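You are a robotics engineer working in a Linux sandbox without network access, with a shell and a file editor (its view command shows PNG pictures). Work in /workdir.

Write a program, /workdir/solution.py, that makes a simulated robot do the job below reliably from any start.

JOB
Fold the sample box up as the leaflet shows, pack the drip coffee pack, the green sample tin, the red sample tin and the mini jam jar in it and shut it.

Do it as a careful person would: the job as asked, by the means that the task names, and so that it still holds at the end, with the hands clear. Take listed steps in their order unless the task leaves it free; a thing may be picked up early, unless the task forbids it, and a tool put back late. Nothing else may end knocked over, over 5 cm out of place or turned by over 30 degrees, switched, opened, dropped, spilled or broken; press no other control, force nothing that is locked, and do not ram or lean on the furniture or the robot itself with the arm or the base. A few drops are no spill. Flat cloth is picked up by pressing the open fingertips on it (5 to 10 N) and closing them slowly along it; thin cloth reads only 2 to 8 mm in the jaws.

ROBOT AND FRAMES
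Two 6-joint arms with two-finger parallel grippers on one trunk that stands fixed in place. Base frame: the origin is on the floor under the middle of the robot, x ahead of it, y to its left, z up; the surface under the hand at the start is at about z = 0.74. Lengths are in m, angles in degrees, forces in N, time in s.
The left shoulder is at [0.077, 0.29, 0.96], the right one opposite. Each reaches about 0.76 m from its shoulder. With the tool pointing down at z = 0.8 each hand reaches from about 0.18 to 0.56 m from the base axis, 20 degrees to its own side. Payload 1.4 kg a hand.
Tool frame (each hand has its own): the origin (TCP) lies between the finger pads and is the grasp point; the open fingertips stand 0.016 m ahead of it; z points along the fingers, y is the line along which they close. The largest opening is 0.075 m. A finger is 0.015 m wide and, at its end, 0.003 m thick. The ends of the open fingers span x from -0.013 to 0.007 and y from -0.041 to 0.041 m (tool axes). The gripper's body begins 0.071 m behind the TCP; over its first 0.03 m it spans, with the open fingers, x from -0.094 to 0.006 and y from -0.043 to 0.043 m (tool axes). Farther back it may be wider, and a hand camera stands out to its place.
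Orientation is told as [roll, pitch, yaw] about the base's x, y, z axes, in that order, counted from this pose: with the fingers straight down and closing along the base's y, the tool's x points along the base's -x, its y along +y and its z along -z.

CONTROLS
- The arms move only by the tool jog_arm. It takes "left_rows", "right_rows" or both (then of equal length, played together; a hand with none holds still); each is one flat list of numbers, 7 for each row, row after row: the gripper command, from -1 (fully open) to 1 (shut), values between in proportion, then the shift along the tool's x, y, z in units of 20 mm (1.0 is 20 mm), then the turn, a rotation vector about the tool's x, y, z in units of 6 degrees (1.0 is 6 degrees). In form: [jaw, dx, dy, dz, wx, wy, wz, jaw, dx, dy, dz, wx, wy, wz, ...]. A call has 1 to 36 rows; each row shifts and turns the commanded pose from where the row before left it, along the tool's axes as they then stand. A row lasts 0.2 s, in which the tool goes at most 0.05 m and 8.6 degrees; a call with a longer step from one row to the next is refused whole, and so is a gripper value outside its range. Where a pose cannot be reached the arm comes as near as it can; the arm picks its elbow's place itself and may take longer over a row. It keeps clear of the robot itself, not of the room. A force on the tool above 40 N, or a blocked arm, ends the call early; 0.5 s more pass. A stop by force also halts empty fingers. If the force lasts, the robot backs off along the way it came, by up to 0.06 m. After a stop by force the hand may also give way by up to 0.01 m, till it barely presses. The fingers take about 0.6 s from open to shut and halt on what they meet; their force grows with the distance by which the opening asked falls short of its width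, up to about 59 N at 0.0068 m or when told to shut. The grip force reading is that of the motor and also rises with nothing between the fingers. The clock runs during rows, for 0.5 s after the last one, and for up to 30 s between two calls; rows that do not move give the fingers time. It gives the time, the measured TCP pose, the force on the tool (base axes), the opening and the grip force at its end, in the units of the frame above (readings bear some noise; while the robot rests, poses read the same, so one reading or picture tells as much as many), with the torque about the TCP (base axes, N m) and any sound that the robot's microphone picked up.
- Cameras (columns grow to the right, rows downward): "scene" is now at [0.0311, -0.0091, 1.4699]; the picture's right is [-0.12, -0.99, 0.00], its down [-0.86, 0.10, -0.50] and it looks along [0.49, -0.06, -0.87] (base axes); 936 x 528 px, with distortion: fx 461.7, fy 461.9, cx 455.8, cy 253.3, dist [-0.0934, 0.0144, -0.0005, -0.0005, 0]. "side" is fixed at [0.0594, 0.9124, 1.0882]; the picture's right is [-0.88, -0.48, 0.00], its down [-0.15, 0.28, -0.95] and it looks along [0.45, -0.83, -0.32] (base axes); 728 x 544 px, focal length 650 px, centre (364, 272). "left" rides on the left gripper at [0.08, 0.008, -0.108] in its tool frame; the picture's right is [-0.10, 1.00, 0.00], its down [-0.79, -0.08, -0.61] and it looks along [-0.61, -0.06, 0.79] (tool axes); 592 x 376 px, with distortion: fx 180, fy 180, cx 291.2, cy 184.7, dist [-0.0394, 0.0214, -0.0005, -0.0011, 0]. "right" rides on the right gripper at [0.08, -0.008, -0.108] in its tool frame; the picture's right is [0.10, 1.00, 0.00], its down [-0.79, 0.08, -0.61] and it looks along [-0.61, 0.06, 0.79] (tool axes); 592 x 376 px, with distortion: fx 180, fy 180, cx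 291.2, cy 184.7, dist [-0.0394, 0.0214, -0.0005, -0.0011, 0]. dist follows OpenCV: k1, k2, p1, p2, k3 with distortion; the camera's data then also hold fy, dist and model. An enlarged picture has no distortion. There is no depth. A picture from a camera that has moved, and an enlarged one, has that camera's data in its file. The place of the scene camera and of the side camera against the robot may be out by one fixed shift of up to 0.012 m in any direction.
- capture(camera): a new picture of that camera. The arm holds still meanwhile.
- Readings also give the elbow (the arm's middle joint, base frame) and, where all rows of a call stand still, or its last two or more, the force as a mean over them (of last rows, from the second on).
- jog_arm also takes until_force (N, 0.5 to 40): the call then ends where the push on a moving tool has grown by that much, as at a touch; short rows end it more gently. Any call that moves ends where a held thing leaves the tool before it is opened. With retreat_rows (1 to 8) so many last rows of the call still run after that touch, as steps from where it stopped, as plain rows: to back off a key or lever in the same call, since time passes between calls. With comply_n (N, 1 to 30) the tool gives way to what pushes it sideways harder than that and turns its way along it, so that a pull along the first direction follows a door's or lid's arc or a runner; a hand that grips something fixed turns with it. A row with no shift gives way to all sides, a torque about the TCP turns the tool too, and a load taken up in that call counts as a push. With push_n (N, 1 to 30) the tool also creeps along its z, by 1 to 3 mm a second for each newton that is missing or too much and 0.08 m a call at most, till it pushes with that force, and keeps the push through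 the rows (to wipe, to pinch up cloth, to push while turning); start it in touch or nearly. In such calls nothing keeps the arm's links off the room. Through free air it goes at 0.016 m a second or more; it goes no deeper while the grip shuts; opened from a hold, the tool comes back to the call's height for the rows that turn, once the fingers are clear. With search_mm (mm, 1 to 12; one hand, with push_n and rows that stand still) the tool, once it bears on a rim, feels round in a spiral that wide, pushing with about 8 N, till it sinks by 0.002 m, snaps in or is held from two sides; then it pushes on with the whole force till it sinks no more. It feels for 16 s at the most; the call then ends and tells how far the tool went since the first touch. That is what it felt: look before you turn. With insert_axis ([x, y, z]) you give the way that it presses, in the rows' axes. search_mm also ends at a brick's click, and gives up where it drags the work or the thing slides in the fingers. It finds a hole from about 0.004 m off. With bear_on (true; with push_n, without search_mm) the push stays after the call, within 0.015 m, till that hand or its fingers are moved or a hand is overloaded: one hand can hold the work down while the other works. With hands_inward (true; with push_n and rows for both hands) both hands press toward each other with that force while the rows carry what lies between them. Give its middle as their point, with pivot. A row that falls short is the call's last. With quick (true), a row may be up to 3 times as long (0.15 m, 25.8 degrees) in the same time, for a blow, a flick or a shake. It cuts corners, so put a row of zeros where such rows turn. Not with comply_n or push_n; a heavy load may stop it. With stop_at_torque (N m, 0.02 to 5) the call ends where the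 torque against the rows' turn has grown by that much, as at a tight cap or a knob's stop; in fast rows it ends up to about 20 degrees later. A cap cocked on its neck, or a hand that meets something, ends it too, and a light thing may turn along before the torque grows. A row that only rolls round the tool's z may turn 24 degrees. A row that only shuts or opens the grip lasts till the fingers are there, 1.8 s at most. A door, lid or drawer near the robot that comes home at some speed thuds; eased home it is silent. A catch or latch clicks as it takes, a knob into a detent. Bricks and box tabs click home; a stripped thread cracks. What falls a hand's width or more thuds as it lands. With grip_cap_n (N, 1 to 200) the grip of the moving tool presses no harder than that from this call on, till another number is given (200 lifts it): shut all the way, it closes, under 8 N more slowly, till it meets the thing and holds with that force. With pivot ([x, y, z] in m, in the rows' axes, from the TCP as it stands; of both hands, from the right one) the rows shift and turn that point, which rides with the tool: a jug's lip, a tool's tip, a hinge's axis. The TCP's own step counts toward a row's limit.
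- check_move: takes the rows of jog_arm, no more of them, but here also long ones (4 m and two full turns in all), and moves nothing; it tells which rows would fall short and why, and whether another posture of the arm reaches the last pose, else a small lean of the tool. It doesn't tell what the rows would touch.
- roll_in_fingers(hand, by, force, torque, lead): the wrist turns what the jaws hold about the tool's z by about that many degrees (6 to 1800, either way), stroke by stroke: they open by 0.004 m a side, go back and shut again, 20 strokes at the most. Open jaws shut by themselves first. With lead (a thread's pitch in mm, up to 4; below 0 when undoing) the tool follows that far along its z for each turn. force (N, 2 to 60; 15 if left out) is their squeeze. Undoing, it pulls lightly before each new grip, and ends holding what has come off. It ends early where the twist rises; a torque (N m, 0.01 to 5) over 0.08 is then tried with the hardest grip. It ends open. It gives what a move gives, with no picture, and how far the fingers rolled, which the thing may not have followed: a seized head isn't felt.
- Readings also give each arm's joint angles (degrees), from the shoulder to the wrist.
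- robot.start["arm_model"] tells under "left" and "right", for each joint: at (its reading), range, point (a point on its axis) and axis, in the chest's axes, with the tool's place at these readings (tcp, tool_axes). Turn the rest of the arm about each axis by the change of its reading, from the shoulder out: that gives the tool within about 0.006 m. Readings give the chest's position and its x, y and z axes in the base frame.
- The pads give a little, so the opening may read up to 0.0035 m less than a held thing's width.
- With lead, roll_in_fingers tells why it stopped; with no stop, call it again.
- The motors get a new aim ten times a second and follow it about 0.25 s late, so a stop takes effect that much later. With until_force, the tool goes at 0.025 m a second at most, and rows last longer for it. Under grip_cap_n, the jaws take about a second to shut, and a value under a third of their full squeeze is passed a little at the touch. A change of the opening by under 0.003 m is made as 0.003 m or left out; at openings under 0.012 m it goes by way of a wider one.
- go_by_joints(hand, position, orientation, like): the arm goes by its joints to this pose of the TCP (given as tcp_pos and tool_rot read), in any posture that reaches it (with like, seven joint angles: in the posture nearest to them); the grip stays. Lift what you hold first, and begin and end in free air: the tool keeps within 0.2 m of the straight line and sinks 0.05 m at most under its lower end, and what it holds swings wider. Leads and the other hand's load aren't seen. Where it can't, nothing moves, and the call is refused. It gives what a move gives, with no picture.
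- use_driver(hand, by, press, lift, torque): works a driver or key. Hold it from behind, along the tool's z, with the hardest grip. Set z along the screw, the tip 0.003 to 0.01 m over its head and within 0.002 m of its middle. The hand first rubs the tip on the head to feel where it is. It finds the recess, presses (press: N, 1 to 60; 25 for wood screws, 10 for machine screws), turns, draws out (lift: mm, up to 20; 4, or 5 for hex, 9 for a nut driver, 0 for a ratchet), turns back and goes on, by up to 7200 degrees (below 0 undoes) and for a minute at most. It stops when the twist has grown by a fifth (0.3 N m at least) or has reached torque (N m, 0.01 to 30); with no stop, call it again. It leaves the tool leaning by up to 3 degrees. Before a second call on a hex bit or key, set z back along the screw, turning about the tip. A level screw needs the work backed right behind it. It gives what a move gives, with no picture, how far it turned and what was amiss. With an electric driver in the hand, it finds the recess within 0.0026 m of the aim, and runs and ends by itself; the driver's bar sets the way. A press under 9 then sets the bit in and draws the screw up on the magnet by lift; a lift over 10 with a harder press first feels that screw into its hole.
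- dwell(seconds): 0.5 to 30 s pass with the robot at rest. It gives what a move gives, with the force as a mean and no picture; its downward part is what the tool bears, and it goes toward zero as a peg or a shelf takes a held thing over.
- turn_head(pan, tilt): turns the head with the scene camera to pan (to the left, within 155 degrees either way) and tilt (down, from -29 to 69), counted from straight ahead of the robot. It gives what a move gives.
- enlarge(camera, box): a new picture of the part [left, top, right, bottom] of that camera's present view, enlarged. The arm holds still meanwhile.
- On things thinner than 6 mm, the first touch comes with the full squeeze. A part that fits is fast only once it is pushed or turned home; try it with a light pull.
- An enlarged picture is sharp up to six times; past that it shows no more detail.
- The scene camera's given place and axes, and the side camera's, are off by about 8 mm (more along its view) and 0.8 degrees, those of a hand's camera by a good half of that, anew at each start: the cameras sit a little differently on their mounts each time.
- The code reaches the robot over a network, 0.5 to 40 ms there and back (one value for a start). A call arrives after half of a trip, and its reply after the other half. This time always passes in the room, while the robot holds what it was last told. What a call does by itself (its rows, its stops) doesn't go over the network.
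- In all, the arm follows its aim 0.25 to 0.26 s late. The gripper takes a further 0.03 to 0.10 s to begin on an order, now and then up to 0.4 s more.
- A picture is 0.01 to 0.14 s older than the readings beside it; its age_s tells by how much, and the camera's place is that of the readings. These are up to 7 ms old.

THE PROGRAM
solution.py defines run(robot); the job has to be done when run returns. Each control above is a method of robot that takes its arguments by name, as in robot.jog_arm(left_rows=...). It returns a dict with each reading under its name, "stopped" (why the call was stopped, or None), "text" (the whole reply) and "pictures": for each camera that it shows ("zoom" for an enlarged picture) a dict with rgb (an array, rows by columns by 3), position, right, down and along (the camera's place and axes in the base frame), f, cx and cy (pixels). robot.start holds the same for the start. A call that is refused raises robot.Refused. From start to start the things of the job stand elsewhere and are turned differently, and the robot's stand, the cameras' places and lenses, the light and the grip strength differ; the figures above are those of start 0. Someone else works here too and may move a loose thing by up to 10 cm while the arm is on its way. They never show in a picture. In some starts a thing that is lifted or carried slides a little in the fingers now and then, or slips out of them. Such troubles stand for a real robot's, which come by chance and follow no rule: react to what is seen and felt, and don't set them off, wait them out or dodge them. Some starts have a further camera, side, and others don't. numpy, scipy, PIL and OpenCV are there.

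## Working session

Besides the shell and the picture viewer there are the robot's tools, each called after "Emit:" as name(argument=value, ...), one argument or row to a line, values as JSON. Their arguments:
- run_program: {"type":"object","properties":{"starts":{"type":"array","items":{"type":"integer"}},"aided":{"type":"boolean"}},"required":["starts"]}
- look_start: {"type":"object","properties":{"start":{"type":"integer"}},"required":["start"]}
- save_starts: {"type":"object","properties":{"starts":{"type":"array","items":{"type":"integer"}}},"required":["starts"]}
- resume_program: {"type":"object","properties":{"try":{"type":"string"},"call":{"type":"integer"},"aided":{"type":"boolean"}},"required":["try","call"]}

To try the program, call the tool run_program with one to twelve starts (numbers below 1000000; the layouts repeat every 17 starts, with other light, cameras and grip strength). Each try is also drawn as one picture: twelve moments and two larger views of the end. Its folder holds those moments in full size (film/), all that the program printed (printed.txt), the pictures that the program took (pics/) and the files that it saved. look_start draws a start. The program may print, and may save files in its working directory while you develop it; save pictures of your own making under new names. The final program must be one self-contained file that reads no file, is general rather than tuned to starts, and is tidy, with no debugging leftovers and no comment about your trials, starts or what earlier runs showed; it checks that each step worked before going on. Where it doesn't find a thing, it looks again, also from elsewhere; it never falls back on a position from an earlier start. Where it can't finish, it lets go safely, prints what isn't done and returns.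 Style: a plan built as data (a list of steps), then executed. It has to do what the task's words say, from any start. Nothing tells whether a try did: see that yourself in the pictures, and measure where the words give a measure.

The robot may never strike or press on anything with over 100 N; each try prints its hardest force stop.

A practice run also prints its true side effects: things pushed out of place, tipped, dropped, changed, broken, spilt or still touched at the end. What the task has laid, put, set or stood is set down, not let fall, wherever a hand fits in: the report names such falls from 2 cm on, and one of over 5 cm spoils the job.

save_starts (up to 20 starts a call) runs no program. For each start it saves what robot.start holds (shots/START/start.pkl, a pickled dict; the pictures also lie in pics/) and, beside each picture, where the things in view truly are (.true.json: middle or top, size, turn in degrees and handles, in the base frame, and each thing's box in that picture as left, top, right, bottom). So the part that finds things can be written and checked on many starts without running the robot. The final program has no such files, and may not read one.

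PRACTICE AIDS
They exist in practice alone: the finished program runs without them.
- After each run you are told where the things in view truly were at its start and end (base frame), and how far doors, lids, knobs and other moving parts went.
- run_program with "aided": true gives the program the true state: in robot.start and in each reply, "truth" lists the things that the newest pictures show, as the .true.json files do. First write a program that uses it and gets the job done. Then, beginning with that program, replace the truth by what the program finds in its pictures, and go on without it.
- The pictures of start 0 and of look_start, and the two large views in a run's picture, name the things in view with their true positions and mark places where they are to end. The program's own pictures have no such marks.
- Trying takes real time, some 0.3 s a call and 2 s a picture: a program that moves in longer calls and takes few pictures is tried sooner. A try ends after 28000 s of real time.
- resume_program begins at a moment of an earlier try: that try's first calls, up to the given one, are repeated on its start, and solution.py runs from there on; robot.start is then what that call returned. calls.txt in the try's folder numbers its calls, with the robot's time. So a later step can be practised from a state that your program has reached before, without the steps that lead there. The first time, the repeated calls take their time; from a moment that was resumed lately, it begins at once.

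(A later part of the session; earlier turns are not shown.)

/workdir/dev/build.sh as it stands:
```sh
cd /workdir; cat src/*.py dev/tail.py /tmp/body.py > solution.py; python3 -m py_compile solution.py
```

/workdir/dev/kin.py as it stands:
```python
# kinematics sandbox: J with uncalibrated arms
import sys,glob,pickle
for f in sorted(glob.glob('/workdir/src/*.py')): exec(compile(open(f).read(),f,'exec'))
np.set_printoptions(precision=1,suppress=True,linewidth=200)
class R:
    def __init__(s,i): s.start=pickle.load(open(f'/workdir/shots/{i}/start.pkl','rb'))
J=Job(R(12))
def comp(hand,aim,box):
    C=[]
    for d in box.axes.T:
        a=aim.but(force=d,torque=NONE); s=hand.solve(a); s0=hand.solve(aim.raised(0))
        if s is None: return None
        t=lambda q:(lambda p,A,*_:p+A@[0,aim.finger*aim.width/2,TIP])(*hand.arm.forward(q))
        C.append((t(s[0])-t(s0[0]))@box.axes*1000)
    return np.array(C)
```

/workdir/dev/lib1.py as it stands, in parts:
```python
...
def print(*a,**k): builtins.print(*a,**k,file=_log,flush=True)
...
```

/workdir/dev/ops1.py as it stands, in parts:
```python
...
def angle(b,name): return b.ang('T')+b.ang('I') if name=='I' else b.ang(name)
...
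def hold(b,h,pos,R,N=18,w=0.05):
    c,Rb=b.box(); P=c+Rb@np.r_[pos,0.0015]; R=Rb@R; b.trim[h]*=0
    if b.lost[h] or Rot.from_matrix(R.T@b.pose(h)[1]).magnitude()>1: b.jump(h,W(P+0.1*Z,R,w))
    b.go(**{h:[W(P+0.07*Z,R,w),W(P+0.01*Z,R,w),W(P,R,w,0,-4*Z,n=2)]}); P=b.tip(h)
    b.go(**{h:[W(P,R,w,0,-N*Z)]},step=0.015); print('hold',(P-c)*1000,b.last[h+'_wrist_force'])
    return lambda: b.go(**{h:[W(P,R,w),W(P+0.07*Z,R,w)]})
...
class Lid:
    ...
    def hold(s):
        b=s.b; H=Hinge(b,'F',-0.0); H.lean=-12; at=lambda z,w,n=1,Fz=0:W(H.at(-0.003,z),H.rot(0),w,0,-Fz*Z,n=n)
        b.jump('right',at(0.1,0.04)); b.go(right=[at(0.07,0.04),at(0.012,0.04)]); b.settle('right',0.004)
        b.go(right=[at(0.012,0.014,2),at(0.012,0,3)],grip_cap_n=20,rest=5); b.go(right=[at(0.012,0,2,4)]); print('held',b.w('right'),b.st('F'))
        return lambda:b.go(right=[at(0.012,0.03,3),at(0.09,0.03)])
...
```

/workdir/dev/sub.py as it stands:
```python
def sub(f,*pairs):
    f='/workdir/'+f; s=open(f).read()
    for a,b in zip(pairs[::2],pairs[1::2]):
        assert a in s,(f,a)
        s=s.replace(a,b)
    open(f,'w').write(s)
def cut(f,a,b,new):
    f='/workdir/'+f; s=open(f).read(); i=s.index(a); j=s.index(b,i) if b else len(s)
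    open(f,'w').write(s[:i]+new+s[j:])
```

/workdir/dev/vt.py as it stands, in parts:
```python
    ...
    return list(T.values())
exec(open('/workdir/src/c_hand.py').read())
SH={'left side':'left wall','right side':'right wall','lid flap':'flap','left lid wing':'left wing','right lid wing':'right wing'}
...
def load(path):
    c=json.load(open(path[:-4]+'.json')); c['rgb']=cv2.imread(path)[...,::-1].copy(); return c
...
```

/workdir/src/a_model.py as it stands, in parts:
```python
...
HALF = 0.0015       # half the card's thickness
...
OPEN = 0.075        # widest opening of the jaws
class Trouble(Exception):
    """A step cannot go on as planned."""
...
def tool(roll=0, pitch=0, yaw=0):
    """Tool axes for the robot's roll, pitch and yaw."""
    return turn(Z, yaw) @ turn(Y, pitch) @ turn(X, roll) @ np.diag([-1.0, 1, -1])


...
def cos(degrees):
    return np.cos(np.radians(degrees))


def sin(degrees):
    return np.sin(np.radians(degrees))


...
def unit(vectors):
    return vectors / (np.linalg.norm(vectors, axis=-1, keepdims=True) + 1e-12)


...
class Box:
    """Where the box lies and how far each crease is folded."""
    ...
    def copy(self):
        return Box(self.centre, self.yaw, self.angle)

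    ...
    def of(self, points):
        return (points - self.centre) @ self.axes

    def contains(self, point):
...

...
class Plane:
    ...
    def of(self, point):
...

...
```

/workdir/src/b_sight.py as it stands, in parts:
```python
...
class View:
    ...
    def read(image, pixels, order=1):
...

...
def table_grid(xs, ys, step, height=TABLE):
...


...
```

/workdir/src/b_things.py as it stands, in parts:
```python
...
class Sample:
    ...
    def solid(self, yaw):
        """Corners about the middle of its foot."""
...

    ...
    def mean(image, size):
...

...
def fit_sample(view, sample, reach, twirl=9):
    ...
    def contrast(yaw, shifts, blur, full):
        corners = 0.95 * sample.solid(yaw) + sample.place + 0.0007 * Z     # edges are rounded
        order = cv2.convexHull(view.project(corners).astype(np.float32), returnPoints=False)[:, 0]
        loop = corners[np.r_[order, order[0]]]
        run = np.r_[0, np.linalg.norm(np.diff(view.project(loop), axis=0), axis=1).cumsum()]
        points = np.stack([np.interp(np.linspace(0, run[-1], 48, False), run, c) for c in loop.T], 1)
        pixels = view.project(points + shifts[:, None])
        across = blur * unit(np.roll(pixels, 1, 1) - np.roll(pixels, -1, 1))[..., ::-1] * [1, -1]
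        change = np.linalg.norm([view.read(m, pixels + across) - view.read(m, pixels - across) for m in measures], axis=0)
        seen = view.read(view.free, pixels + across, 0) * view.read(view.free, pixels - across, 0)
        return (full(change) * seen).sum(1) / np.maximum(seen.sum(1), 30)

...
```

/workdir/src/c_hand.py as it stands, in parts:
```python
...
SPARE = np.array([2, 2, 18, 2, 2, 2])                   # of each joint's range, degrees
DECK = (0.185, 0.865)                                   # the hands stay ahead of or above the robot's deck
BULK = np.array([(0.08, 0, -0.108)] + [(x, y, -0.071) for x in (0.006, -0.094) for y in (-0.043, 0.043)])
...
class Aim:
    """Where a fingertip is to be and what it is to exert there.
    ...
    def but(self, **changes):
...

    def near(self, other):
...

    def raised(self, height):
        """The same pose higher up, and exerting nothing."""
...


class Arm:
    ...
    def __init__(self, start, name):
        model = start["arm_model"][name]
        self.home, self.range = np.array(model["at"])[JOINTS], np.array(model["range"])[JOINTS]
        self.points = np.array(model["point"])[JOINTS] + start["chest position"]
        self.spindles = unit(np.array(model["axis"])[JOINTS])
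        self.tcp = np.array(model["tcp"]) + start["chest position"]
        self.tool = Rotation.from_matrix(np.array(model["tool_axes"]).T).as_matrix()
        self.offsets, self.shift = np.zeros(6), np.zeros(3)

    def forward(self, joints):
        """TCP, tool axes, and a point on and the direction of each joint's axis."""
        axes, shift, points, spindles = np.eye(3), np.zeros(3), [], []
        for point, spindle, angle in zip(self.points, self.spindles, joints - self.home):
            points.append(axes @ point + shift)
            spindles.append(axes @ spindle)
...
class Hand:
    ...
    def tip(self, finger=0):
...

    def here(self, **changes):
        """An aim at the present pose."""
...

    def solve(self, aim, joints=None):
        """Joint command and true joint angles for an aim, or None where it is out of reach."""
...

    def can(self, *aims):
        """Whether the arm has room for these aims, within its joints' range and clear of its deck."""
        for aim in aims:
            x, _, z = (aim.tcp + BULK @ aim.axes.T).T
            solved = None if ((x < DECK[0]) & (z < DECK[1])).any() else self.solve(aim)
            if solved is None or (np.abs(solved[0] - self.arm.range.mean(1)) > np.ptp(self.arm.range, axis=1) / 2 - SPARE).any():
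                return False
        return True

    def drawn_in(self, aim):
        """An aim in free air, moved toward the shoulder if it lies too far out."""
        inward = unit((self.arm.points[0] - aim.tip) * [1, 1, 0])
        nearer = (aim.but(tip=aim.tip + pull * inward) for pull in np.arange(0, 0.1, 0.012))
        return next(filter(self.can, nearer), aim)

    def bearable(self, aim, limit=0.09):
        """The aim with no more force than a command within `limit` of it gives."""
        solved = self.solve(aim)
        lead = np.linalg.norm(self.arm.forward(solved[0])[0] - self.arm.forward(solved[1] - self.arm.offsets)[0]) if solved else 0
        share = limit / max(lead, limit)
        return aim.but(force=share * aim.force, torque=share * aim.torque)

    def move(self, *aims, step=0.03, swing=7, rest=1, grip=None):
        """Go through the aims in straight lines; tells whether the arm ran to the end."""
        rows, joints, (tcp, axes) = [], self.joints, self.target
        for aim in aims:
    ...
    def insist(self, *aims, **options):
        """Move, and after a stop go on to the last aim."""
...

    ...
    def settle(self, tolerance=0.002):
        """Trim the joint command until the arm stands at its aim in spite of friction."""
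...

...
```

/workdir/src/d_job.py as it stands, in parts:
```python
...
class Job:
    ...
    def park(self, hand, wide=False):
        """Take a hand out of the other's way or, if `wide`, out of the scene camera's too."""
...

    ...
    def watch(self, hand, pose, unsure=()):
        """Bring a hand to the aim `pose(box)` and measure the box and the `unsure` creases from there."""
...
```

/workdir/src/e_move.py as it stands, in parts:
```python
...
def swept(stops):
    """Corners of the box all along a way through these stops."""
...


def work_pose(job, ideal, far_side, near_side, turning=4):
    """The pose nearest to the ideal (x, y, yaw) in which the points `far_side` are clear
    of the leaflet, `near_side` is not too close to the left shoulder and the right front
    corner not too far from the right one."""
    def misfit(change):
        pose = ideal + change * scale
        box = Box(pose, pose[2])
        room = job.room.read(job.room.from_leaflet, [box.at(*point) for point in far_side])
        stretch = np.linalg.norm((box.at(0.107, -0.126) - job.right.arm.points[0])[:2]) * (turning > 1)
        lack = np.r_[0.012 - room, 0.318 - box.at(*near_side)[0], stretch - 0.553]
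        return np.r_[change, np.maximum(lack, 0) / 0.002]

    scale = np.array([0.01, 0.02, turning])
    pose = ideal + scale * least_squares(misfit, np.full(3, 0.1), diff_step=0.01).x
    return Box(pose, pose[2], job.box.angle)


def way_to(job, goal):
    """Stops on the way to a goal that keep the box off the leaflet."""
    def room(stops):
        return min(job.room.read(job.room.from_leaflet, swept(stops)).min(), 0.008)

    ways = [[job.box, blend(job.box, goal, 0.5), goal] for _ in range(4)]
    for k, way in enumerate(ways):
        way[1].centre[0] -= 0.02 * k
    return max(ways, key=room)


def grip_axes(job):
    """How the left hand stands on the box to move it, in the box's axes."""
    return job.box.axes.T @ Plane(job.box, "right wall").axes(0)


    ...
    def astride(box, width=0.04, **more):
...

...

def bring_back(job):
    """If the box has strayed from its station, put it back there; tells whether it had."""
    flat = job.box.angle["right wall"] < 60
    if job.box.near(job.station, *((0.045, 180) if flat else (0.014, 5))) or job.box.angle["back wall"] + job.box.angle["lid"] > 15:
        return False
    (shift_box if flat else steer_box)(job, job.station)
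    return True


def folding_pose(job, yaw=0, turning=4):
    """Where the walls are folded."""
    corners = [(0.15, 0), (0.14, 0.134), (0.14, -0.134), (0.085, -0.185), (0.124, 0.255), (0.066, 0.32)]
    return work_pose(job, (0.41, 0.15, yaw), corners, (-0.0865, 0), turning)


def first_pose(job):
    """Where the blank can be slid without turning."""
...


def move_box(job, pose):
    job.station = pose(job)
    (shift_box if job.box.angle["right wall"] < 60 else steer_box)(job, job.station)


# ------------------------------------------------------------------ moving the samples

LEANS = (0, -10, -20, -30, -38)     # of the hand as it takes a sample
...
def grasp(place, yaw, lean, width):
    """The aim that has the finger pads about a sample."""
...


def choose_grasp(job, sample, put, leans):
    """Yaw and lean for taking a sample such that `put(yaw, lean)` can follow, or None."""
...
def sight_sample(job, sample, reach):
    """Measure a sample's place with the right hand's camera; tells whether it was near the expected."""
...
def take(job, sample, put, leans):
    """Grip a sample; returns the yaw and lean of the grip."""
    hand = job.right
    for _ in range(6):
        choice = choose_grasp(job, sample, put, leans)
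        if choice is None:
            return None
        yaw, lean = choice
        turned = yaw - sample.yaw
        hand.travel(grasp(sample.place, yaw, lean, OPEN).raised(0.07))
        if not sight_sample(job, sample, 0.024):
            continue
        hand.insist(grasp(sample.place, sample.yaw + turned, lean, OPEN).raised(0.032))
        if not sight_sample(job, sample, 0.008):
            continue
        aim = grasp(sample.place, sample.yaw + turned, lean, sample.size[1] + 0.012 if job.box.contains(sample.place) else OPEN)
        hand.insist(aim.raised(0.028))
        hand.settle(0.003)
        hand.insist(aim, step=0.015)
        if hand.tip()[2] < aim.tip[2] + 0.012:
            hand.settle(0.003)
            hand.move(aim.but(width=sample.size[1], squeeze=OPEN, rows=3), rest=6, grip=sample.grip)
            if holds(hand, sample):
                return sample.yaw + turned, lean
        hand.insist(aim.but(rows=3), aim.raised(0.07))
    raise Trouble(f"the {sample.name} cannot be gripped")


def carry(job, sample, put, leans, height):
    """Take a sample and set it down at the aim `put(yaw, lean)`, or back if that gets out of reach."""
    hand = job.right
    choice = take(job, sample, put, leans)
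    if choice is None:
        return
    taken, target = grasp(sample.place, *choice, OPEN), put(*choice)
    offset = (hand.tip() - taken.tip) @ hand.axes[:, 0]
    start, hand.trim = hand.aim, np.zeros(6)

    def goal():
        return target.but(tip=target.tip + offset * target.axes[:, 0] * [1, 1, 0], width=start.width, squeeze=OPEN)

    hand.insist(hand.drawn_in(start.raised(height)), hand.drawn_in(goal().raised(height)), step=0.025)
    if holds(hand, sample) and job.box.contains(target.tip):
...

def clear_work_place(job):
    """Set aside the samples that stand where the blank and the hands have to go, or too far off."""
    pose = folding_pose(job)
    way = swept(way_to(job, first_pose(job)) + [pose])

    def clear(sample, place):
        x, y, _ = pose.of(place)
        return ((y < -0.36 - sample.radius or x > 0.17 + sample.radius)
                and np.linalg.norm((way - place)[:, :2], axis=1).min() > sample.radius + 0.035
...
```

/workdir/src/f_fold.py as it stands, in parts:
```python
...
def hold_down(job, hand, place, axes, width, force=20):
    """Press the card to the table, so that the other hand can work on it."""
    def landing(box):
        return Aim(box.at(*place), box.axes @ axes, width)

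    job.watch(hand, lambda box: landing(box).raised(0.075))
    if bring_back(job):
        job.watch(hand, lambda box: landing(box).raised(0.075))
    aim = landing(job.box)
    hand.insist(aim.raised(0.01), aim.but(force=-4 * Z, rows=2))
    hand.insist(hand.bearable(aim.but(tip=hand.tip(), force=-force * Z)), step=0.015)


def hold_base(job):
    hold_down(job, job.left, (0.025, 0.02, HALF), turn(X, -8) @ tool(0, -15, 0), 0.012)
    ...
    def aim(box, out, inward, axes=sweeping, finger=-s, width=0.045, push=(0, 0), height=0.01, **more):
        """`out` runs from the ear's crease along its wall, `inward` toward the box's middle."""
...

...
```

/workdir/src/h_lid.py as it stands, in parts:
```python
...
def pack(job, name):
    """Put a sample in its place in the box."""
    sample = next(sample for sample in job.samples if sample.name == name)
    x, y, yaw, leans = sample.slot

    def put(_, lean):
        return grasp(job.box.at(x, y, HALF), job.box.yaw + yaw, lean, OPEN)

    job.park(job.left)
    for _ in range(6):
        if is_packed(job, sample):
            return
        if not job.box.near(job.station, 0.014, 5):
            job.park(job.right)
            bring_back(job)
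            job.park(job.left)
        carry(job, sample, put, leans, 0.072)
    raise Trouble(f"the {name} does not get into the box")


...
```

```bash
cd /workdir; cp -r src /tmp/src_ctx18; python3 - <<'P'
exec(open('/workdir/dev/sub.py').read())
import inspect
print(open('/workdir/dev/sub.py').read())
import pickle
s=pickle.load(open('shots/0/start.pkl','rb')) if __import__('os').path.exists('shots/0/start.pkl') else None
if s: print(s['arm_model']['left']['point'], s['arm_model']['right']['point'][0], s['chest position'])
P
cat src/b_sight.py
```

```text
def sub(f,*pairs):
    f='/workdir/'+f; s=open(f).read()
    for a,b in zip(pairs[::2],pairs[1::2]):
        assert a in s,(f,a)
        s=s.replace(a,b)
    open(f,'w').write(s)
def cut(f,a,b,new):
    f='/workdir/'+f; s=open(f).read(); i=s.index(a); j=s.index(b,i) if b else len(s)
    open(f,'w').write(s[:i]+new+s[j:])

[[0.06, 0.3, -0.0409], [0.0774, 0.2901, 0.0], [0.0774, 0.2901, 0.0], [0.1302, 0.2599, 0.2569], [0.3484, 0.1356, 0.2809], [0.3829, 0.116, 0.207], [0.3485, 0.1353, 0.1716]] [0.06, -0.3, -0.0409] [-0.0001, 0.0002, 0.96]

# --------------------------------------------------------------------------- pictures

class View:
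    """A picture, its camera, and colour measures that are taken against the table's."""

    def __init__(self, picture, table=None):
        self.rgb = cv2.GaussianBlur(np.asarray(picture["rgb"], np.float32), (0, 0), 0.7)
        self.eye = np.array(picture["position"], float)
        self.axes = Rotation.from_matrix(np.c_[picture["right"], picture["down"], picture["along"]]).as_matrix()
        self.focal = np.array([picture["f"], picture.get("fy", picture["f"])])
        self.middle = np.array([picture["cx"], picture["cy"]]) - 0.5
        self.dist = picture.get("dist", np.zeros(5))
        self.size = np.array(self.rgb.shape[1::-1])
        self.free = np.ones(self.rgb.shape[:2], np.uint8)
        self.table = table
        self.sway = (0.001, 0.4)    # how far the camera may be from its pose, m and degrees

    def project(self, points):
        """Pixel places of points; those behind the camera fall far outside."""
        local = (np.asarray(points) - self.eye) @ self.axes
        depth = np.maximum(local[..., 2], 0.2 * np.linalg.norm(local, axis=-1))
        x, y = local[..., 0] / depth, local[..., 1] / depth
        k1, k2, p1, p2, k3 = self.dist
        r = x * x + y * y
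        gain = 1 + r * (k1 + r * (k2 + r * k3))
        flat = np.stack([x * gain + 2 * p1 * x * y + p2 * (r + 2 * x * x),
                         y * gain + p1 * (r + 2 * y * y) + 2 * p2 * x * y], -1)
        return np.where((local[..., 2] < depth)[..., None], -9e3, flat * self.focal + self.middle)

    @staticmethod
    def read(image, pixels, order=1):
        return map_coordinates(image, [pixels[..., 1], pixels[..., 0]], order=order, cval=0)

    def hide(self, points, margin=7):
        """Leave out the part of the picture that the hull of these points covers."""
        pixels = self.project(points)
        pixels = pixels[pixels[:, 0] > -9e3].round().astype(np.int32)
        if len(pixels):
            cv2.fillConvexPoly(self.free, cv2.convexHull(pixels), 0)
            cv2.polylines(self.free, [cv2.convexHull(pixels)], True, 0, 2 * margin)

    def classify(self):
        """Tell card, bare table, and ground (table or floor) apart."""
        if self.table is None:
            self.table = self.table_colour()
        self.colour = self.rgb / self.table.astype(np.float32)
        red, green, blue = np.moveaxis(self.colour, -1, 0)
        self.light = self.colour.mean(-1) + 0.02
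        self.warm = np.minimum(red - blue, 2.6 * (red - green))
        hue = (red - blue) / self.light
        self.card = ((hue > 0.42) & (red - green > 0.17 * self.light) & (green > 1.08 * blue)
                     & (green > 0.5 * red) & (self.free > 0)).astype(np.uint8)
        self.bare = ((np.abs(hue) < 0.17) & (np.abs(red + blue - 2 * green) < 0.2 * self.light)
                     & (self.light > 0.5) & (self.light < 1.42) & (self.free > 0)).astype(np.uint8)
        floor = (np.abs(red - green) < 0.12 * self.light) & (self.light > 0.3) & (self.light < 1.42)
        self.ground = (self.bare | floor & (self.free > 0)).astype(np.uint8)
        return self

    def table_colour(self):
        """The commonest bluish grey on the table top before the robot."""
        pixels = self.project(table_grid((0.28, 0.55), (-0.35, 0.55), 0.006)).reshape(-1, 2)
        pixels = pixels[self.read(self.free, pixels, 0) > 0].round().astype(int)
        colours = self.rgb[pixels[:, 1], pixels[:, 0]] + 1
        tones = np.log(np.c_[colours[:, 0] / colours[:, 2], colours.mean(1) ** 0.25])
        usable = (tones[:, 0] < 0.12) & (colours.mean(1) > 0.45 * np.percentile(colours.mean(1), 80))
        colours, tones = colours[usable], tones[usable]
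        if len(colours) < 50:
            raise Trouble("the table is not in view")
        near = np.abs(tones[::max(1, len(tones) // 300), None] - tones).max(-1) < 0.04
        return np.median(colours[near[near.sum(1).argmax()]], 0)

    def from_above(self, image, grid):
        pixels = self.project(grid).astype(np.float32)
        return cv2.remap(image, pixels[..., 0], pixels[..., 1], cv2.INTER_LINEAR)

    def on_plane(self, points, height=TABLE):
        """Where points appear on a level plane."""
        return self.eye + (points - self.eye) * ((height - self.eye[2]) / (points[..., 2:] - self.eye[2]))

    def nudge(self, shift, spin):
        self.eye = self.eye + shift
        self.axes = twist(spin) @ self.axes


def table_grid(xs, ys, step, height=TABLE):
    return np.stack(np.meshgrid(np.arange(*xs, step), np.arange(*ys, step), [height], indexing="ij"), -1)[:, :, 0]


class Edges:
    """The edges of the box model that a view should show, and the picture across them."""

    def __init__(self, view, box, ignore=()):
        self.view, self.frames = view, box.frames()
        keep = ~np.isin(RIM[0], [NAMES.index(n) for n in ignore])
        index, place, normal = (a[keep] for a in RIM)
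        axes, shift = self.frames[0][index], self.frames[1][index]
        place = np.einsum("nij,nj->ni", axes, place) + shift
        normal = np.einsum("nij,nj->ni", axes, normal)
        sight = unit(view.eye - place)
        face = axes[:, :, 2] * np.sign(dot(axes[:, :, 2], sight))[:, None]
        tangent = np.cross(face, normal)
        away = unit(np.cross(tangent, sight))
        away *= np.sign(dot(away, normal))[:, None]
        before, _ = first_hit(self.frames, view.eye, place - 0.003 * normal + HALF * face, index)
        behind, other = first_hit(self.frames, view.eye, place + 0.004 * away, index)
        level = np.abs(dot(self.frames[0][other, :, 2], face)) > 0.95
        place = place + HALF * face * (dot(normal, sight) < 0)[:, None]
        pixel = view.project(place)
        along = view.project(place + 0.001 * tangent) - pixel
        across = unit(along)[:, ::-1] * [1, -1]
        across *= np.sign(dot(across, view.project(place + 0.001 * away) - pixel))[:, None]
        keep = ((before > 0) & (behind > -0.008) & ~(level & (behind < 0.012))
                & (view.read(view.free, pixel + 4 * across, 0) > 0) & (view.read(view.free, pixel - 4 * across, 0) > 0))
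        self.index, self.place, self.pixel, self.across = index[keep], place[keep], pixel[keep], across[keep]
        self.outer = np.isinf(behind[keep])
        self.weight = np.clip(np.linalg.norm(along[keep], axis=1) / 0.7, 0.05, 1)

    def strength(self, reach):
        """How much the picture looks like each edge, at half-pixel offsets across it."""
        view = self.view
        offsets = np.arange(-reach - 3, reach + 3.1, 0.5)
        line = self.pixel[:, None] + offsets[:, None] * self.across[:, None]
        side = 1.8 * self.across[:, None, ::-1] * [1, -1]
        warm = sum(view.read(view.warm, line + k * side) for k in (-1, 0, 1)) / 3
        card, ground = view.read(view.card, line, 0), view.read(view.ground, line, 0)
        inner, outer = warm[:, 3:-9], warm[:, 9:-3]
        contrast = (inner - outer) / (np.maximum(np.maximum(inner, outer), 0) + 0.12)
        to_ground = contrast * (card[:, :-12] | card[:, 3:-9] | card[:, 5:-7]) * ground[:, 12:]
        to_card = 1.6 * np.abs(contrast) * card[:, :-12] * card[:, 12:]
        known = (card | ground)[:, [len(offsets) // 2 - 6, len(offsets) // 2 + 6]].all(1)
        return offsets[6:-6], np.where(self.outer[:, None], to_ground, to_card), known

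    def match(self, reach):
        """Offset in pixels of the likeliest edge for each point, and whether there is one."""
        offsets, strength, known = self.strength(reach)
        best = np.clip((strength * (1 - 0.4 * (offsets / (reach + 1)) ** 2)).argmax(1), 1, len(offsets) - 2)
        low, peak, high = (strength[np.arange(len(best)), best + k] for k in (-1, 0, 1))
        fine = np.clip((low - high) / (2 * np.minimum(low - 2 * peak + high, -1e-6)), -1, 1)
        return offsets[best] + 0.5 * fine, peak > 0.2, known

    def gradient(self):
        """Change of each edge's offset with the place of its point."""
        return np.stack([dot(self.view.project(self.place + 1e-4 * d) - self.pixel, self.across)
                         for d in np.eye(3)], 1) / 1e-4


def agreement(view, box, ignore=()):
    """A score for how well the model explains the view; it counts edge points."""
    edges = Edges(view, box, ignore)
    _, strength, known = edges.strength(1.5)
    score = (edges.weight * known) @ (np.minimum(strength.max(1) / 0.4, 1) - 0.45)
    keep = ~np.isin(FACES[0], [NAMES.index(n) for n in ignore])
    index, place = (a[keep] for a in FACES)
    place = np.einsum("nij,nj->ni", edges.frames[0][index], place) + edges.frames[1][index]
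    return score - 0.7 * view.read(view.ground, view.project(place), 0).sum()


def refine(views, box, reaches, slide=0.03, bend=None, ignore=()):
    """Fit the box's place, the cameras' poses and the creases named in `bend` to the edges.

    `slide`, each view's `sway` and the values of `bend` tell how uncertain they are; `reaches`
    are the distances (mm) over which edges are sought, round by round.  Returns for each
    view the share of the expected edges that were found, and their number."""
    bend = bend or {}
    sways = [[view.sway[0]] * 3 + [np.radians(view.sway[1])] * 3 for view in views]
    spread = np.r_[slide, slide, 8 * slide, np.radians(list(bend.values())), np.ravel(sways)]
    total = np.zeros(len(spread))
    for reach in reaches:
        blocks = []
        for k, view in enumerate(views):
            edges = Edges(view, box, ignore)
            pixels = max(2, round(0.001 * reach * view.focal[0] / np.linalg.norm(box.centre - view.eye)))
            offset, found, known = edges.match(pixels)
            grad = edges.gradient()
            columns = [grad[:, :2], np.cross(edges.place - box.centre, grad)[:, 2:]]
            for name in bend:
                axes, shift = (f[NAMES.index(name)] for f in edges.frames)
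                lever = edges.place - axes @ PANELS[name].hinge - shift
                moved = np.isin(edges.index, [NAMES.index(n) for n in carried_by(name)])
                columns.append((moved * (np.cross(lever, grad) @ axes @ PANELS[name].axis))[:, None])
            own = -np.c_[grad, np.cross(edges.place - view.eye, grad)]
            columns += [own * (i == k) for i in range(len(views))]
            blocks.append((np.hstack(columns) * spread, offset, found * edges.weight * np.where(edges.outer, 0.3, 0.06),
                           np.full(len(offset), pixels), edges.outer & known, edges.outer & found, np.full(len(offset), k)))
        jacobian, offset, trust, pixels, known, found, source = (np.concatenate(part) for part in zip(*blocks))
        step = np.zeros(len(spread))
        for share in np.geomspace(1, 1 / 6, 6):
            weight = trust / (1 + ((offset - jacobian @ step) / np.maximum(0.7, share * pixels)) ** 2)
            step = np.linalg.solve(jacobian.T @ (weight[:, None] * jacobian) + np.eye(len(step)),
                                   jacobian.T @ (weight * offset) - total)
        found &= np.abs(offset - jacobian @ step) < 1.5
        total += step
        place, creases, cameras = np.split(step * spread, [3, 3 + len(bend)])
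        box.centre[:2] += place[:2]
        box.yaw += np.degrees(place[2])
        for name, change in zip(bend, creases):
            box.angle[name] += np.degrees(change)
        for view, change in zip(views, cameras.reshape(-1, 6)):
            view.nudge(change[:3], change[3:])
    counts = np.bincount(source[found], minlength=len(views))
    return counts / np.maximum(np.bincount(source[known | found], minlength=len(views)), 1), counts


def search_box(view, box, yaws, reach=1.0, step=0.004):
    """Find the box by its silhouette, within `reach` of where it was thought to be."""
    grid = table_grid((-0.1, 0.95), (-0.5, 0.95), step)
    evidence = view.from_above(view.card.astype(np.float32) - view.bare, grid)
    distance = np.linalg.norm((grid - box.centre)[..., :2], axis=-1)
    half = int(0.36 / step)
    best = (-np.inf,)
    for yaw in yaws:
        trial = Box(box.centre, yaw, box.angle)
        shape = np.zeros((2 * half + 1,) * 2, np.float32)
        for outline in trial.outlines():
            cells = (view.on_plane(outline) - box.centre)[:, 1::-1] / step + half
            cv2.fillConvexPoly(shape, (cells * 16).round().astype(np.int32), 1, shift=4)
        pattern = 1.6 * shape - 0.6 * cv2.dilate(shape, np.ones((9, 9)))
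        score = cv2.filter2D(evidence, -1, pattern, borderType=cv2.BORDER_CONSTANT) / np.abs(pattern).sum()
        score -= 0.1 * distance + (distance > reach)
        cell = np.unravel_index(score.argmax(), score.shape)
        best = max(best, (score[cell], yaw, tuple(grid[cell])))
    box.yaw, box.centre[:2] = best[1], best[2][:2]


def fit_box(views, box, unsure):
    """The box as the views show it, or None.  `unsure` gives the range of each crease that may have moved."""
    loose = [n for name in unsure for n in carried_by(name)]
    bend = {name: 8 if name in unsure else 3 for name in NAMES[1:] if name in unsure or box.angle[name] > 12}
    cameras, fits = [(view.eye, view.axes) for view in views], []
    for reach in (0, 0.05, 0.25):
        trial = box.copy()
        for view, camera in zip(views, cameras):
            view.eye, view.axes = camera
        if reach:
            search_box(views[0], trial, box.yaw + np.linspace(-1, 1, 21) * (10 + 140 * reach), reach)
        refine(views[:1], trial, (22, 14, 8), ignore=loose)
        refine(views, trial, (8, 5, 3), ignore=loose)
        for name in list(unsure) * min(2, len(unsure)):
            angles = np.arange(*unsure[name], 4.0)
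            trials = [Box(trial.centre, trial.yaw, {**trial.angle, name: angle}) for angle in angles]
            trial.angle[name] = angles[np.argmax([sum(agreement(view, t) for view in views) for t in trials])]
        shares, counts = refine(views, trial, (6, 4, 2, 2), bend=bend)
        share = (counts.sum() / np.maximum(counts / np.maximum(shares, 0.01), 1).sum())
        if share > 0.7 and counts.sum() > 50:
            fits.append((share * counts.sum(), reach, trial))
            if share > 0.82:
                break
    return max(fits)[2] if fits else None
```

```bash
cd /workdir; cat dev/replay.py | head -40; python3 - <<'P'
import pickle,glob,numpy as np
np.set_printoptions(precision=3,suppress=True,linewidth=200)
def at(b,x,y):
    a=np.radians(b['yaw']); return b['centre'][:2]+np.array([x*np.cos(a)-y*np.sin(a),x*np.sin(a)+y*np.cos(a)])
for f in sorted(glob.glob('runs/1[34]*/steps.pkl')):
    try: S=pickle.load(open(f,'rb'))
    except Exception: continue
    d={s['name']:s for s in S}
    out=f.split('/')[1]+' '
    if 'fold the left wall up' not in d: 
        continue
    J=d['fold the left wall up']['job'][0]
    L=J['left']['arm']; R=J['right']['arm']; ls=(L['points'][0]+L['shift'])[:2]; rs=(R['points'][0]+R['shift'])[:2]
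    b=J['station']
    out+=f"shiftL {L['shift'][0]*1000:.0f} j4 {L['offsets'][3]:.0f} R {R['shift'][0]*1000:.0f} | fold near {at(b,-0.0865,0)[0]-ls[0]:.3f} far {np.linalg.norm(at(b,0.1045,0)-ls):.3f} str {np.linalg.norm(at(b,0.107,-0.126)-rs):.3f}"
    if 'check the back ears' in d:
        b=d['check the back ears']['job'][0]['station']
        out+=f" | pack near {at(b,-0.0815,0.205)[0]-ls[0]:.3f} far {np.linalg.norm(at(b,0.0995,0.205)-ls):.3f} str {np.linalg.norm(at(b,0.107,-0.126)-rs):.3f}"
    t={a['name']:b_['job'][1]['time_s']-a['job'][1]['time_s'] for a,b_ in zip(S,S[1:])}
    print(out, '|', ' '.join(f"{t.get(k,0):.0f}" for k in ('fold the right wall up','fold the left wall up','fold the right wing up','fold the left wing up')), S[-1]['name'])
P
```

```text
# offline access to recorded views
exec(open('/workdir/dev/kin.py').read())
_s=open('/workdir/dev/tail.py').read()
import copy
exec(_s[_s.index('def _plain'):_s.index('_step = [0]')])
def recs(run,step=''):
    f=open(f'/workdir/runs/{run}/views.pkl','rb'); L=[]
    while True:
        try: r=pickle.load(f)
        except EOFError: break
        if step in str(r['step']): L.append(r)
    return L
class RR:
    def __init__(s,r,start): s.r=r; s.start=start
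    def capture(s,camera): return {'pictures':{camera:{**s.r['pic'],'rgb':cv2.imdecode(s.r['pic']['rgb'],1)}}}
def job_of(r):
    return _restore(r['job'],RR(r,{}))
def view_of(r):
    J=job_of(r)
    return J,(J.overview() if r['camera']=='scene' else J.look(getattr(J,r['camera'])))
def rgb(r): return cv2.imdecode(r['pic']['rgb'],1)[...,::-1].copy()
def sheet(ims,n=3,name='/tmp/v.png'):
    ims=list(ims)
    while len(ims)%n: ims.append(ims[0]*0)
    cv2.imwrite(name,np.vstack([np.hstack(ims[i:i+n]) for i in range(0,len(ims),n)]))
135_start3 shiftL 1 j4 -1 R -8 | fold near 0.260 far 0.479 str 0.556 | 49 54 0 0 set the box for packing
135_start4 shiftL 2 j4 -0 R -14 | fold near 0.260 far 0.476 str 0.569 | 66 51 0 0 set the box for packing
135_start5 shiftL 3 j4 2 R 2 | fold near 0.258 far 0.476 str 0.550 | 63 51 0 0 set the box for packing
140_start17 shiftL 9 j4 1 R -15 | fold near 0.253 far 0.472 str 0.565 | pack near 0.290 far 0.471 str 0.461 | 78 50 147 50 end
140_start23 shiftL 24 j4 3 R 16 | fold near 0.237 far 0.456 str 0.539 | pack near 0.275 far 0.455 str 0.433 | 90 53 98 56 end
140_start24 shiftL 7 j4 1 R 3 | fold near 0.255 far 0.471 str 0.556 | pack near 0.293 far 0.471 str 0.450 | 61 53 144 50 pack the coffee pack
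140_start25 shiftL 18 j4 3 R -22 | fold near 0.244 far 0.466 str 0.569 | pack near 0.281 far 0.463 str 0.466 | 65 53 86 57 pack the coffee pack
140_start26 shiftL 6 j4 1 R 12 | fold near 0.256 far 0.476 str 0.539 | pack near 0.293 far 0.474 str 0.434 | 49 52 143 39 end
140_start27 shiftL 0 j4 -1 R 11 | fold near 0.261 far 0.476 str 0.544 | pack near 0.299 far 0.477 str 0.439 | 65 53 80 37 end
140_start28 shiftL 8 j4 -1 R 7 | fold near 0.254 far 0.470 str 0.546 | pack near 0.291 far 0.471 str 0.441 | 51 50 93 38 pack the jam jar
140_start30 shiftL 16 j4 2 R 15 | fold near 0.246 far 0.464 str 0.539 | pack near 0.283 far 0.463 str 0.434 | 50 51 99 36 end
140_start31 shiftL 9 j4 -2 R 5 | fold near 0.253 far 0.469 str 0.548 | pack near 0.290 far 0.469 str 0.443 | 47 50 94 54 end
140_start32 shiftL -22 j4 -5 R -20 | fold near 0.284 far 0.499 str 0.572 | pack near 0.321 far 0.500 str 0.468 | 47 51 139 54 set the box for packing
140_start33 shiftL -18 j4 -3 R -13 | fold near 0.280 far 0.496 str 0.564 | pack near 0.295 far 0.477 str 0.465 | 66 51 81 70 end
```

```bash
cd /workdir; python3 - <<'P'
exec(open('/workdir/dev/sub.py').read())
sub('src/b_things.py','0.95 * sample.solid(yaw)','0.96 * sample.solid(yaw)')
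sub('src/c_hand.py','DECK = (0.185, 0.865)  ','DECK = (0.2, 0.865)    ',
'''        self.offsets, self.shift = np.zeros(6), np.zeros(3)

    def forward''','''        self.offsets, self.shift = np.zeros(6), np.zeros(3)

    def from_shoulder(self, point):
        """The level way from the shoulder to a point."""
        return (point - self.points[0] - self.shift) * [1, 1, 0]

    def forward''',
'''            x, _, z = (aim.tcp + BULK @ aim.axes.T).T
            solved = None if ((x < DECK[0]) & (z < DECK[1])).any() else self.solve(aim)
            if solved is None or (np.abs(solved[0] - self.arm.range.mean(1)) > np.ptp(self.arm.range, axis=1) / 2 - SPARE).any():
                return False
''','''            solved = self.solve(aim)
            if solved is None or (np.abs(solved[0] - self.arm.range.mean(1)) > np.ptp(self.arm.range, axis=1) / 2 - SPARE).any():
                return False
            tcp, axes, _, _ = self.arm.forward(solved[0])
            x, _, z = (tcp + BULK @ axes.T).T
            if ((x < DECK[0]) & (z < DECK[1])).any():
                return False
''',
'''        inward = unit((self.arm.points[0] - aim.tip) * [1, 1, 0])
        nearer = (aim.but(tip=aim.tip + pull * inward) for pull in np.arange(0, 0.1, 0.012))''',
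'''        outward = unit(self.arm.from_shoulder(aim.tip))
        nearer = (aim.but(tip=aim.tip - pull * outward) for pull in np.arange(0, 0.1, 0.012))''')
cut('src/e_move.py','def work_pose','def way_to','''def work_pose(job, ideal, far_side, near_side, turning=4):
    """The pose nearest to the ideal (x, y, yaw) in which the points `far_side` are clear of the
    leaflet, the left hand has room at `near_side` and opposite it, and the right one at the front."""
    left, right = (hand.arm.from_shoulder for hand in job.hands)

    def misfit(change):
        pose = ideal + change * scale
        box = Box(pose, pose[2])
        room = job.room.read(job.room.from_leaflet, [box.at(*point) for point in far_side])
        far = np.linalg.norm(left(box.at(0.018 - near_side[0], near_side[1])))
        front = np.linalg.norm(right(box.at(0.107, -0.126))) * (turning > 1)
        lack = np.r_[0.012 - room, 0.247 - left(box.at(*near_side))[0], far - 0.48, front - 0.558]
        return np.r_[change, np.maximum(lack, 0) / 0.002]

    scale = np.array([0.01, 0.02, turning])
    pose = ideal + scale * least_squares(misfit, np.full(3, 0.1), diff_step=0.01).x
    return Box(pose, pose[2], job.box.angle)


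''')
cut('src/e_move.py','def grip_axes','def folding_pose','''def choose_hold(job, places, leans, start, goal):
    """The first hold on the box with which the left hand can bring it to the goal, as a function of the box."""
    def holding(place, axes, box, width=OPEN, **more):
        return Aim(box.at(*place), box.axes @ axes, width, **more)

    holds = [partial(holding, place, tool(0, lean, yaw)) for lean in leans for place in places for yaw in (-90, 90)]
    return next((hold for hold in holds if job.left.can(hold(start), hold(start).raised(0.04), hold(goal))), holds[0])


def shift_box(job, goal, press=17):
    """Slide the flat blank to a goal under the left hand's fingertips; this cannot turn it."""
    hand, choose = job.left, partial(choose_hold, job, ((0, 0.01, HALF), (-0.04, 0.04, HALF), (-0.04, 0.12, HALF)), [0])
    for _ in range(6):
        job.watch(hand, lambda box: choose(box, goal)(box).raised(0.08))
        goal.yaw = job.box.yaw
        if job.box.near(goal, 0.015, 1):
            return
        on_base, drag = choose(job.box, goal), press * (0.55 * unit(goal.centre - job.box.centre) - Z)
        hand.insist(on_base(job.box).raised(0.008), on_base(job.box, force=-press * Z, rows=3))
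        hand.move(*[hand.bearable(on_base(box, force=drag)) for box in way_to(job, goal)], step=0.015, rest=2)
        hand.insist(hand.here(width=OPEN, force=-press * Z))
        reached = hand.here(width=OPEN)
        hand.insist(reached, reached.raised(0.03), rest=0)
        job.box = Box(goal.centre + reached.tip - on_base(goal).tip, goal.yaw, job.box.angle)
    raise Trouble("the blank does not slide into place")


def steer_box(job, goal):
    """Bring the box to a goal, holding it by a side wall."""
    walls = [(0.0885 * s, 0, 0.028) for side, s in (("right", 1), ("left", -1)) if job.box.angle[side + " wall"] >= 60]
    hand, choose = job.left, partial(choose_hold, job, walls, (0, 20, -20))
    for attempt in range(7):
        job.watch(hand, lambda box: choose(box, goal)(box, 0.04).raised(0.05))
        if job.box.near(goal, 0.006 + 0.001 * attempt, 2 + 0.4 * attempt):
            return
        astride, goal.angle = choose(job.box, goal), job.box.angle
        hand.insist(astride(job.box, 0.04))
        hand.insist(astride(job.box, 0.003, squeeze=OPEN, rows=3), rest=5, grip=18)
        hand.insist(*[astride(box, 0.003, squeeze=OPEN).raised(0.002) for box in way_to(job, goal)[1:]], step=0.015, swing=4)
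        hand.settle(0.003)
        hand.insist(astride(goal, 0.04, rows=4), astride(goal, 0.04).raised(0.04), rest=0)
        job.box = goal.copy()
    raise Trouble("the box does not move into place")


def move_box(job, pose):
    """Bring the box to the station `pose(job)`."""
    job.station = pose(job)
    (shift_box if job.box.angle["right wall"] < 60 else steer_box)(job, job.station)


def bring_back(job):
    """If the box has strayed from its station, put it back there; tells whether it had."""
    leeway = (0.045, 180) if job.box.angle["right wall"] < 60 else (0.014, 5)
    if job.box.near(job.station, *leeway) or job.box.angle["back wall"] + job.box.angle["lid"] > 15:
        return False
    job.park(job.right)
    move_box(job, lambda _: job.station)
    job.park(job.left)
    return True


''')
cut('src/e_move.py','''def move_box(job, pose):
    job.station''','# ------------------------------------------------------------------ moving the samples','')
sub('src/e_move.py','''        if not sight_sample(job, sample, 0.008):''','''        if not sight_sample(job, sample, 0.012):''',
'''    """Take a sample and set it down at the aim `put(yaw, lean)`, or back if that gets out of reach."""
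    hand = job.right
    choice = take(job, sample, put, leans)
    if choice is None:
        return
''','''    """Take a sample and set it down at the aim `put(yaw, lean)`, or back if that gets out of reach."""
    hand = job.right
    choice = take(job, sample, put, leans)
    if choice is None:
        return
''')
cut('src/e_move.py','def clear_work_place',None,'''def within_reach(job, place):
    return np.linalg.norm(job.right.arm.from_shoulder(place)) < 0.51


def set_aside(job, sample, clear):
    """Carry a sample to a roomy spot of the table for which `clear` holds."""
    def cost(place):
        gap = min(other.gap(place) for other in job.samples if other is not sample) - sample.radius
        edge = job.room.read(job.room.from_rim, [place])[0] - sample.radius
        return max(0, 0.035 - gap) / 0.003 + max(0, 0.03 - edge) / 0.002 + np.linalg.norm(place - sample.place) / 0.2

    spots = table_grid((0.295 + sample.radius, 0.56), (-0.44, -0.15), 0.01).reshape(-1, 3)
    for spot in sorted((spot for spot in spots if clear(spot + 0.012 * (X + Y))), key=cost)[:60:6]:
        def put(yaw, lean):
            return grasp(spot, yaw if sample.round else 0, lean, OPEN)

        if choose_grasp(job, sample, put, LEANS):
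            carry(job, sample, put, LEANS, 0.072 if job.box.contains(sample.place) else 0.045)
            return
    raise Trouble(f"the {sample.name} cannot be set aside")


def clear_work_place(job):
    """Set aside the samples that stand where the blank and the hands have to go, or too far off."""
    pose = folding_pose(job)
    way = swept(way_to(job, first_pose(job)) + [pose])

    def clear(sample, place):
        x, y, _ = pose.of(place)
        return ((y < -0.36 - sample.radius or x > 0.17 + sample.radius) and within_reach(job, place)
                and np.linalg.norm((way - place)[:, :2], axis=1).min() > sample.radius + 0.035)

    for _ in range(10):
        waiting = [sample for sample in job.samples if not clear(sample, sample.place)]
        if not waiting:
            job.park(job.right)
            return
        sample = min(waiting, key=lambda s: s.place[0] + s.place[1])
        set_aside(job, sample, partial(clear, sample))
    raise Trouble("the work place does not get clear")
''')
sub('src/h_lid.py','''        if not job.box.near(job.station, 0.014, 5):
            job.park(job.right)
            bring_back(job)
            job.park(job.left)
        carry(job, sample, put, leans, 0.072)
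''','''        bring_back(job)
        if choose_grasp(job, sample, put, leans):
            carry(job, sample, put, leans, 0.072)
        else:
            set_aside(job, sample, partial(within_reach, job))
''')
sub('src/f_fold.py','''    hand.insist(aim.raised(0.01), aim.but(force=-4 * Z, rows=2))
    hand.insist(hand.bearable(aim.but(tip=hand.tip(), force=-force * Z)), step=0.015)
''','''    hand.insist(aim.raised(0.01), aim.but(force=-4 * Z, rows=2))
    if np.linalg.norm(hand.tip() - aim.tip) > 0.025:
        raise Trouble("the hand does not get down to hold the box")
    hand.insist(hand.bearable(aim.but(tip=hand.tip(), force=-force * Z)), step=0.015)
''')
P
grep -n "holds" src/*.py; sed -n '/^def folding_pose/,/^LEANS/p' src/e_move.py
```

```text
src/a_model.py:96:    def holds(self, points):
src/a_model.py:217:        hit = (share > 0) & (skip != i) & panel.holds(start + share[:, None] * way)
src/e_move.py:50:    holds = [partial(holding, place, tool(0, lean, yaw)) for lean in leans for place in places for yaw in (-90, 90)]
src/e_move.py:51:    return next((hold for hold in holds if job.left.can(hold(start), hold(start).raised(0.04), hold(goal))), holds[0])
src/e_move.py:173:def holds(hand, sample):
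src/e_move.py:199:            if holds(hand, sample):
src/e_move.py:219:    if holds(hand, sample) and job.box.contains(target.tip):
src/e_move.py:225:    if holds(hand, sample):
src/e_move.py:228:    if not holds(hand, sample):
src/e_move.py:246:    """Carry a sample to a roomy spot of the table for which `clear` holds."""
src/f_fold.py:6:    """Opening at which the outer finger holds a panel at an angle, the inner one `inset` inside its crease."""
def folding_pose(job, yaw=0, turning=4):
    """Where the walls are folded."""
    corners = [(0.15, 0), (0.14, 0.134), (0.14, -0.134), (0.085, -0.185), (0.124, 0.255), (0.066, 0.32)]
    return work_pose(job, (0.41, 0.15, yaw), corners, (-0.0865, 0), turning)


def first_pose(job):
    """Where the blank can be slid without turning."""
    return folding_pose(job, job.box.yaw, 0.01)


# ------------------------------------------------------------------ moving the samples

LEANS = (0, -10, -20, -30, -38)     # of the hand as it takes a sample
```

```bash
cd /workdir; python3 - <<'P'
exec(open('/workdir/dev/sub.py').read())
sub('src/e_move.py','''    holds = [partial(holding''','''    options = [partial(holding''','for hold in holds if job.left.can(hold(start), hold(start).raised(0.04), hold(goal))), holds[0])','for hold in options if job.left.can(hold(start), hold(start).raised(0.04), hold(goal))), options[0])')
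P
cat /tmp/body.py; sh dev/build.sh; python3 -c "
import ast;ast.parse(open('solution.py').read())"; python3 -m pyflakes solution.py 2>/dev/null | head
```

```text
def run(robot): dev_run(robot, tries=3)
```

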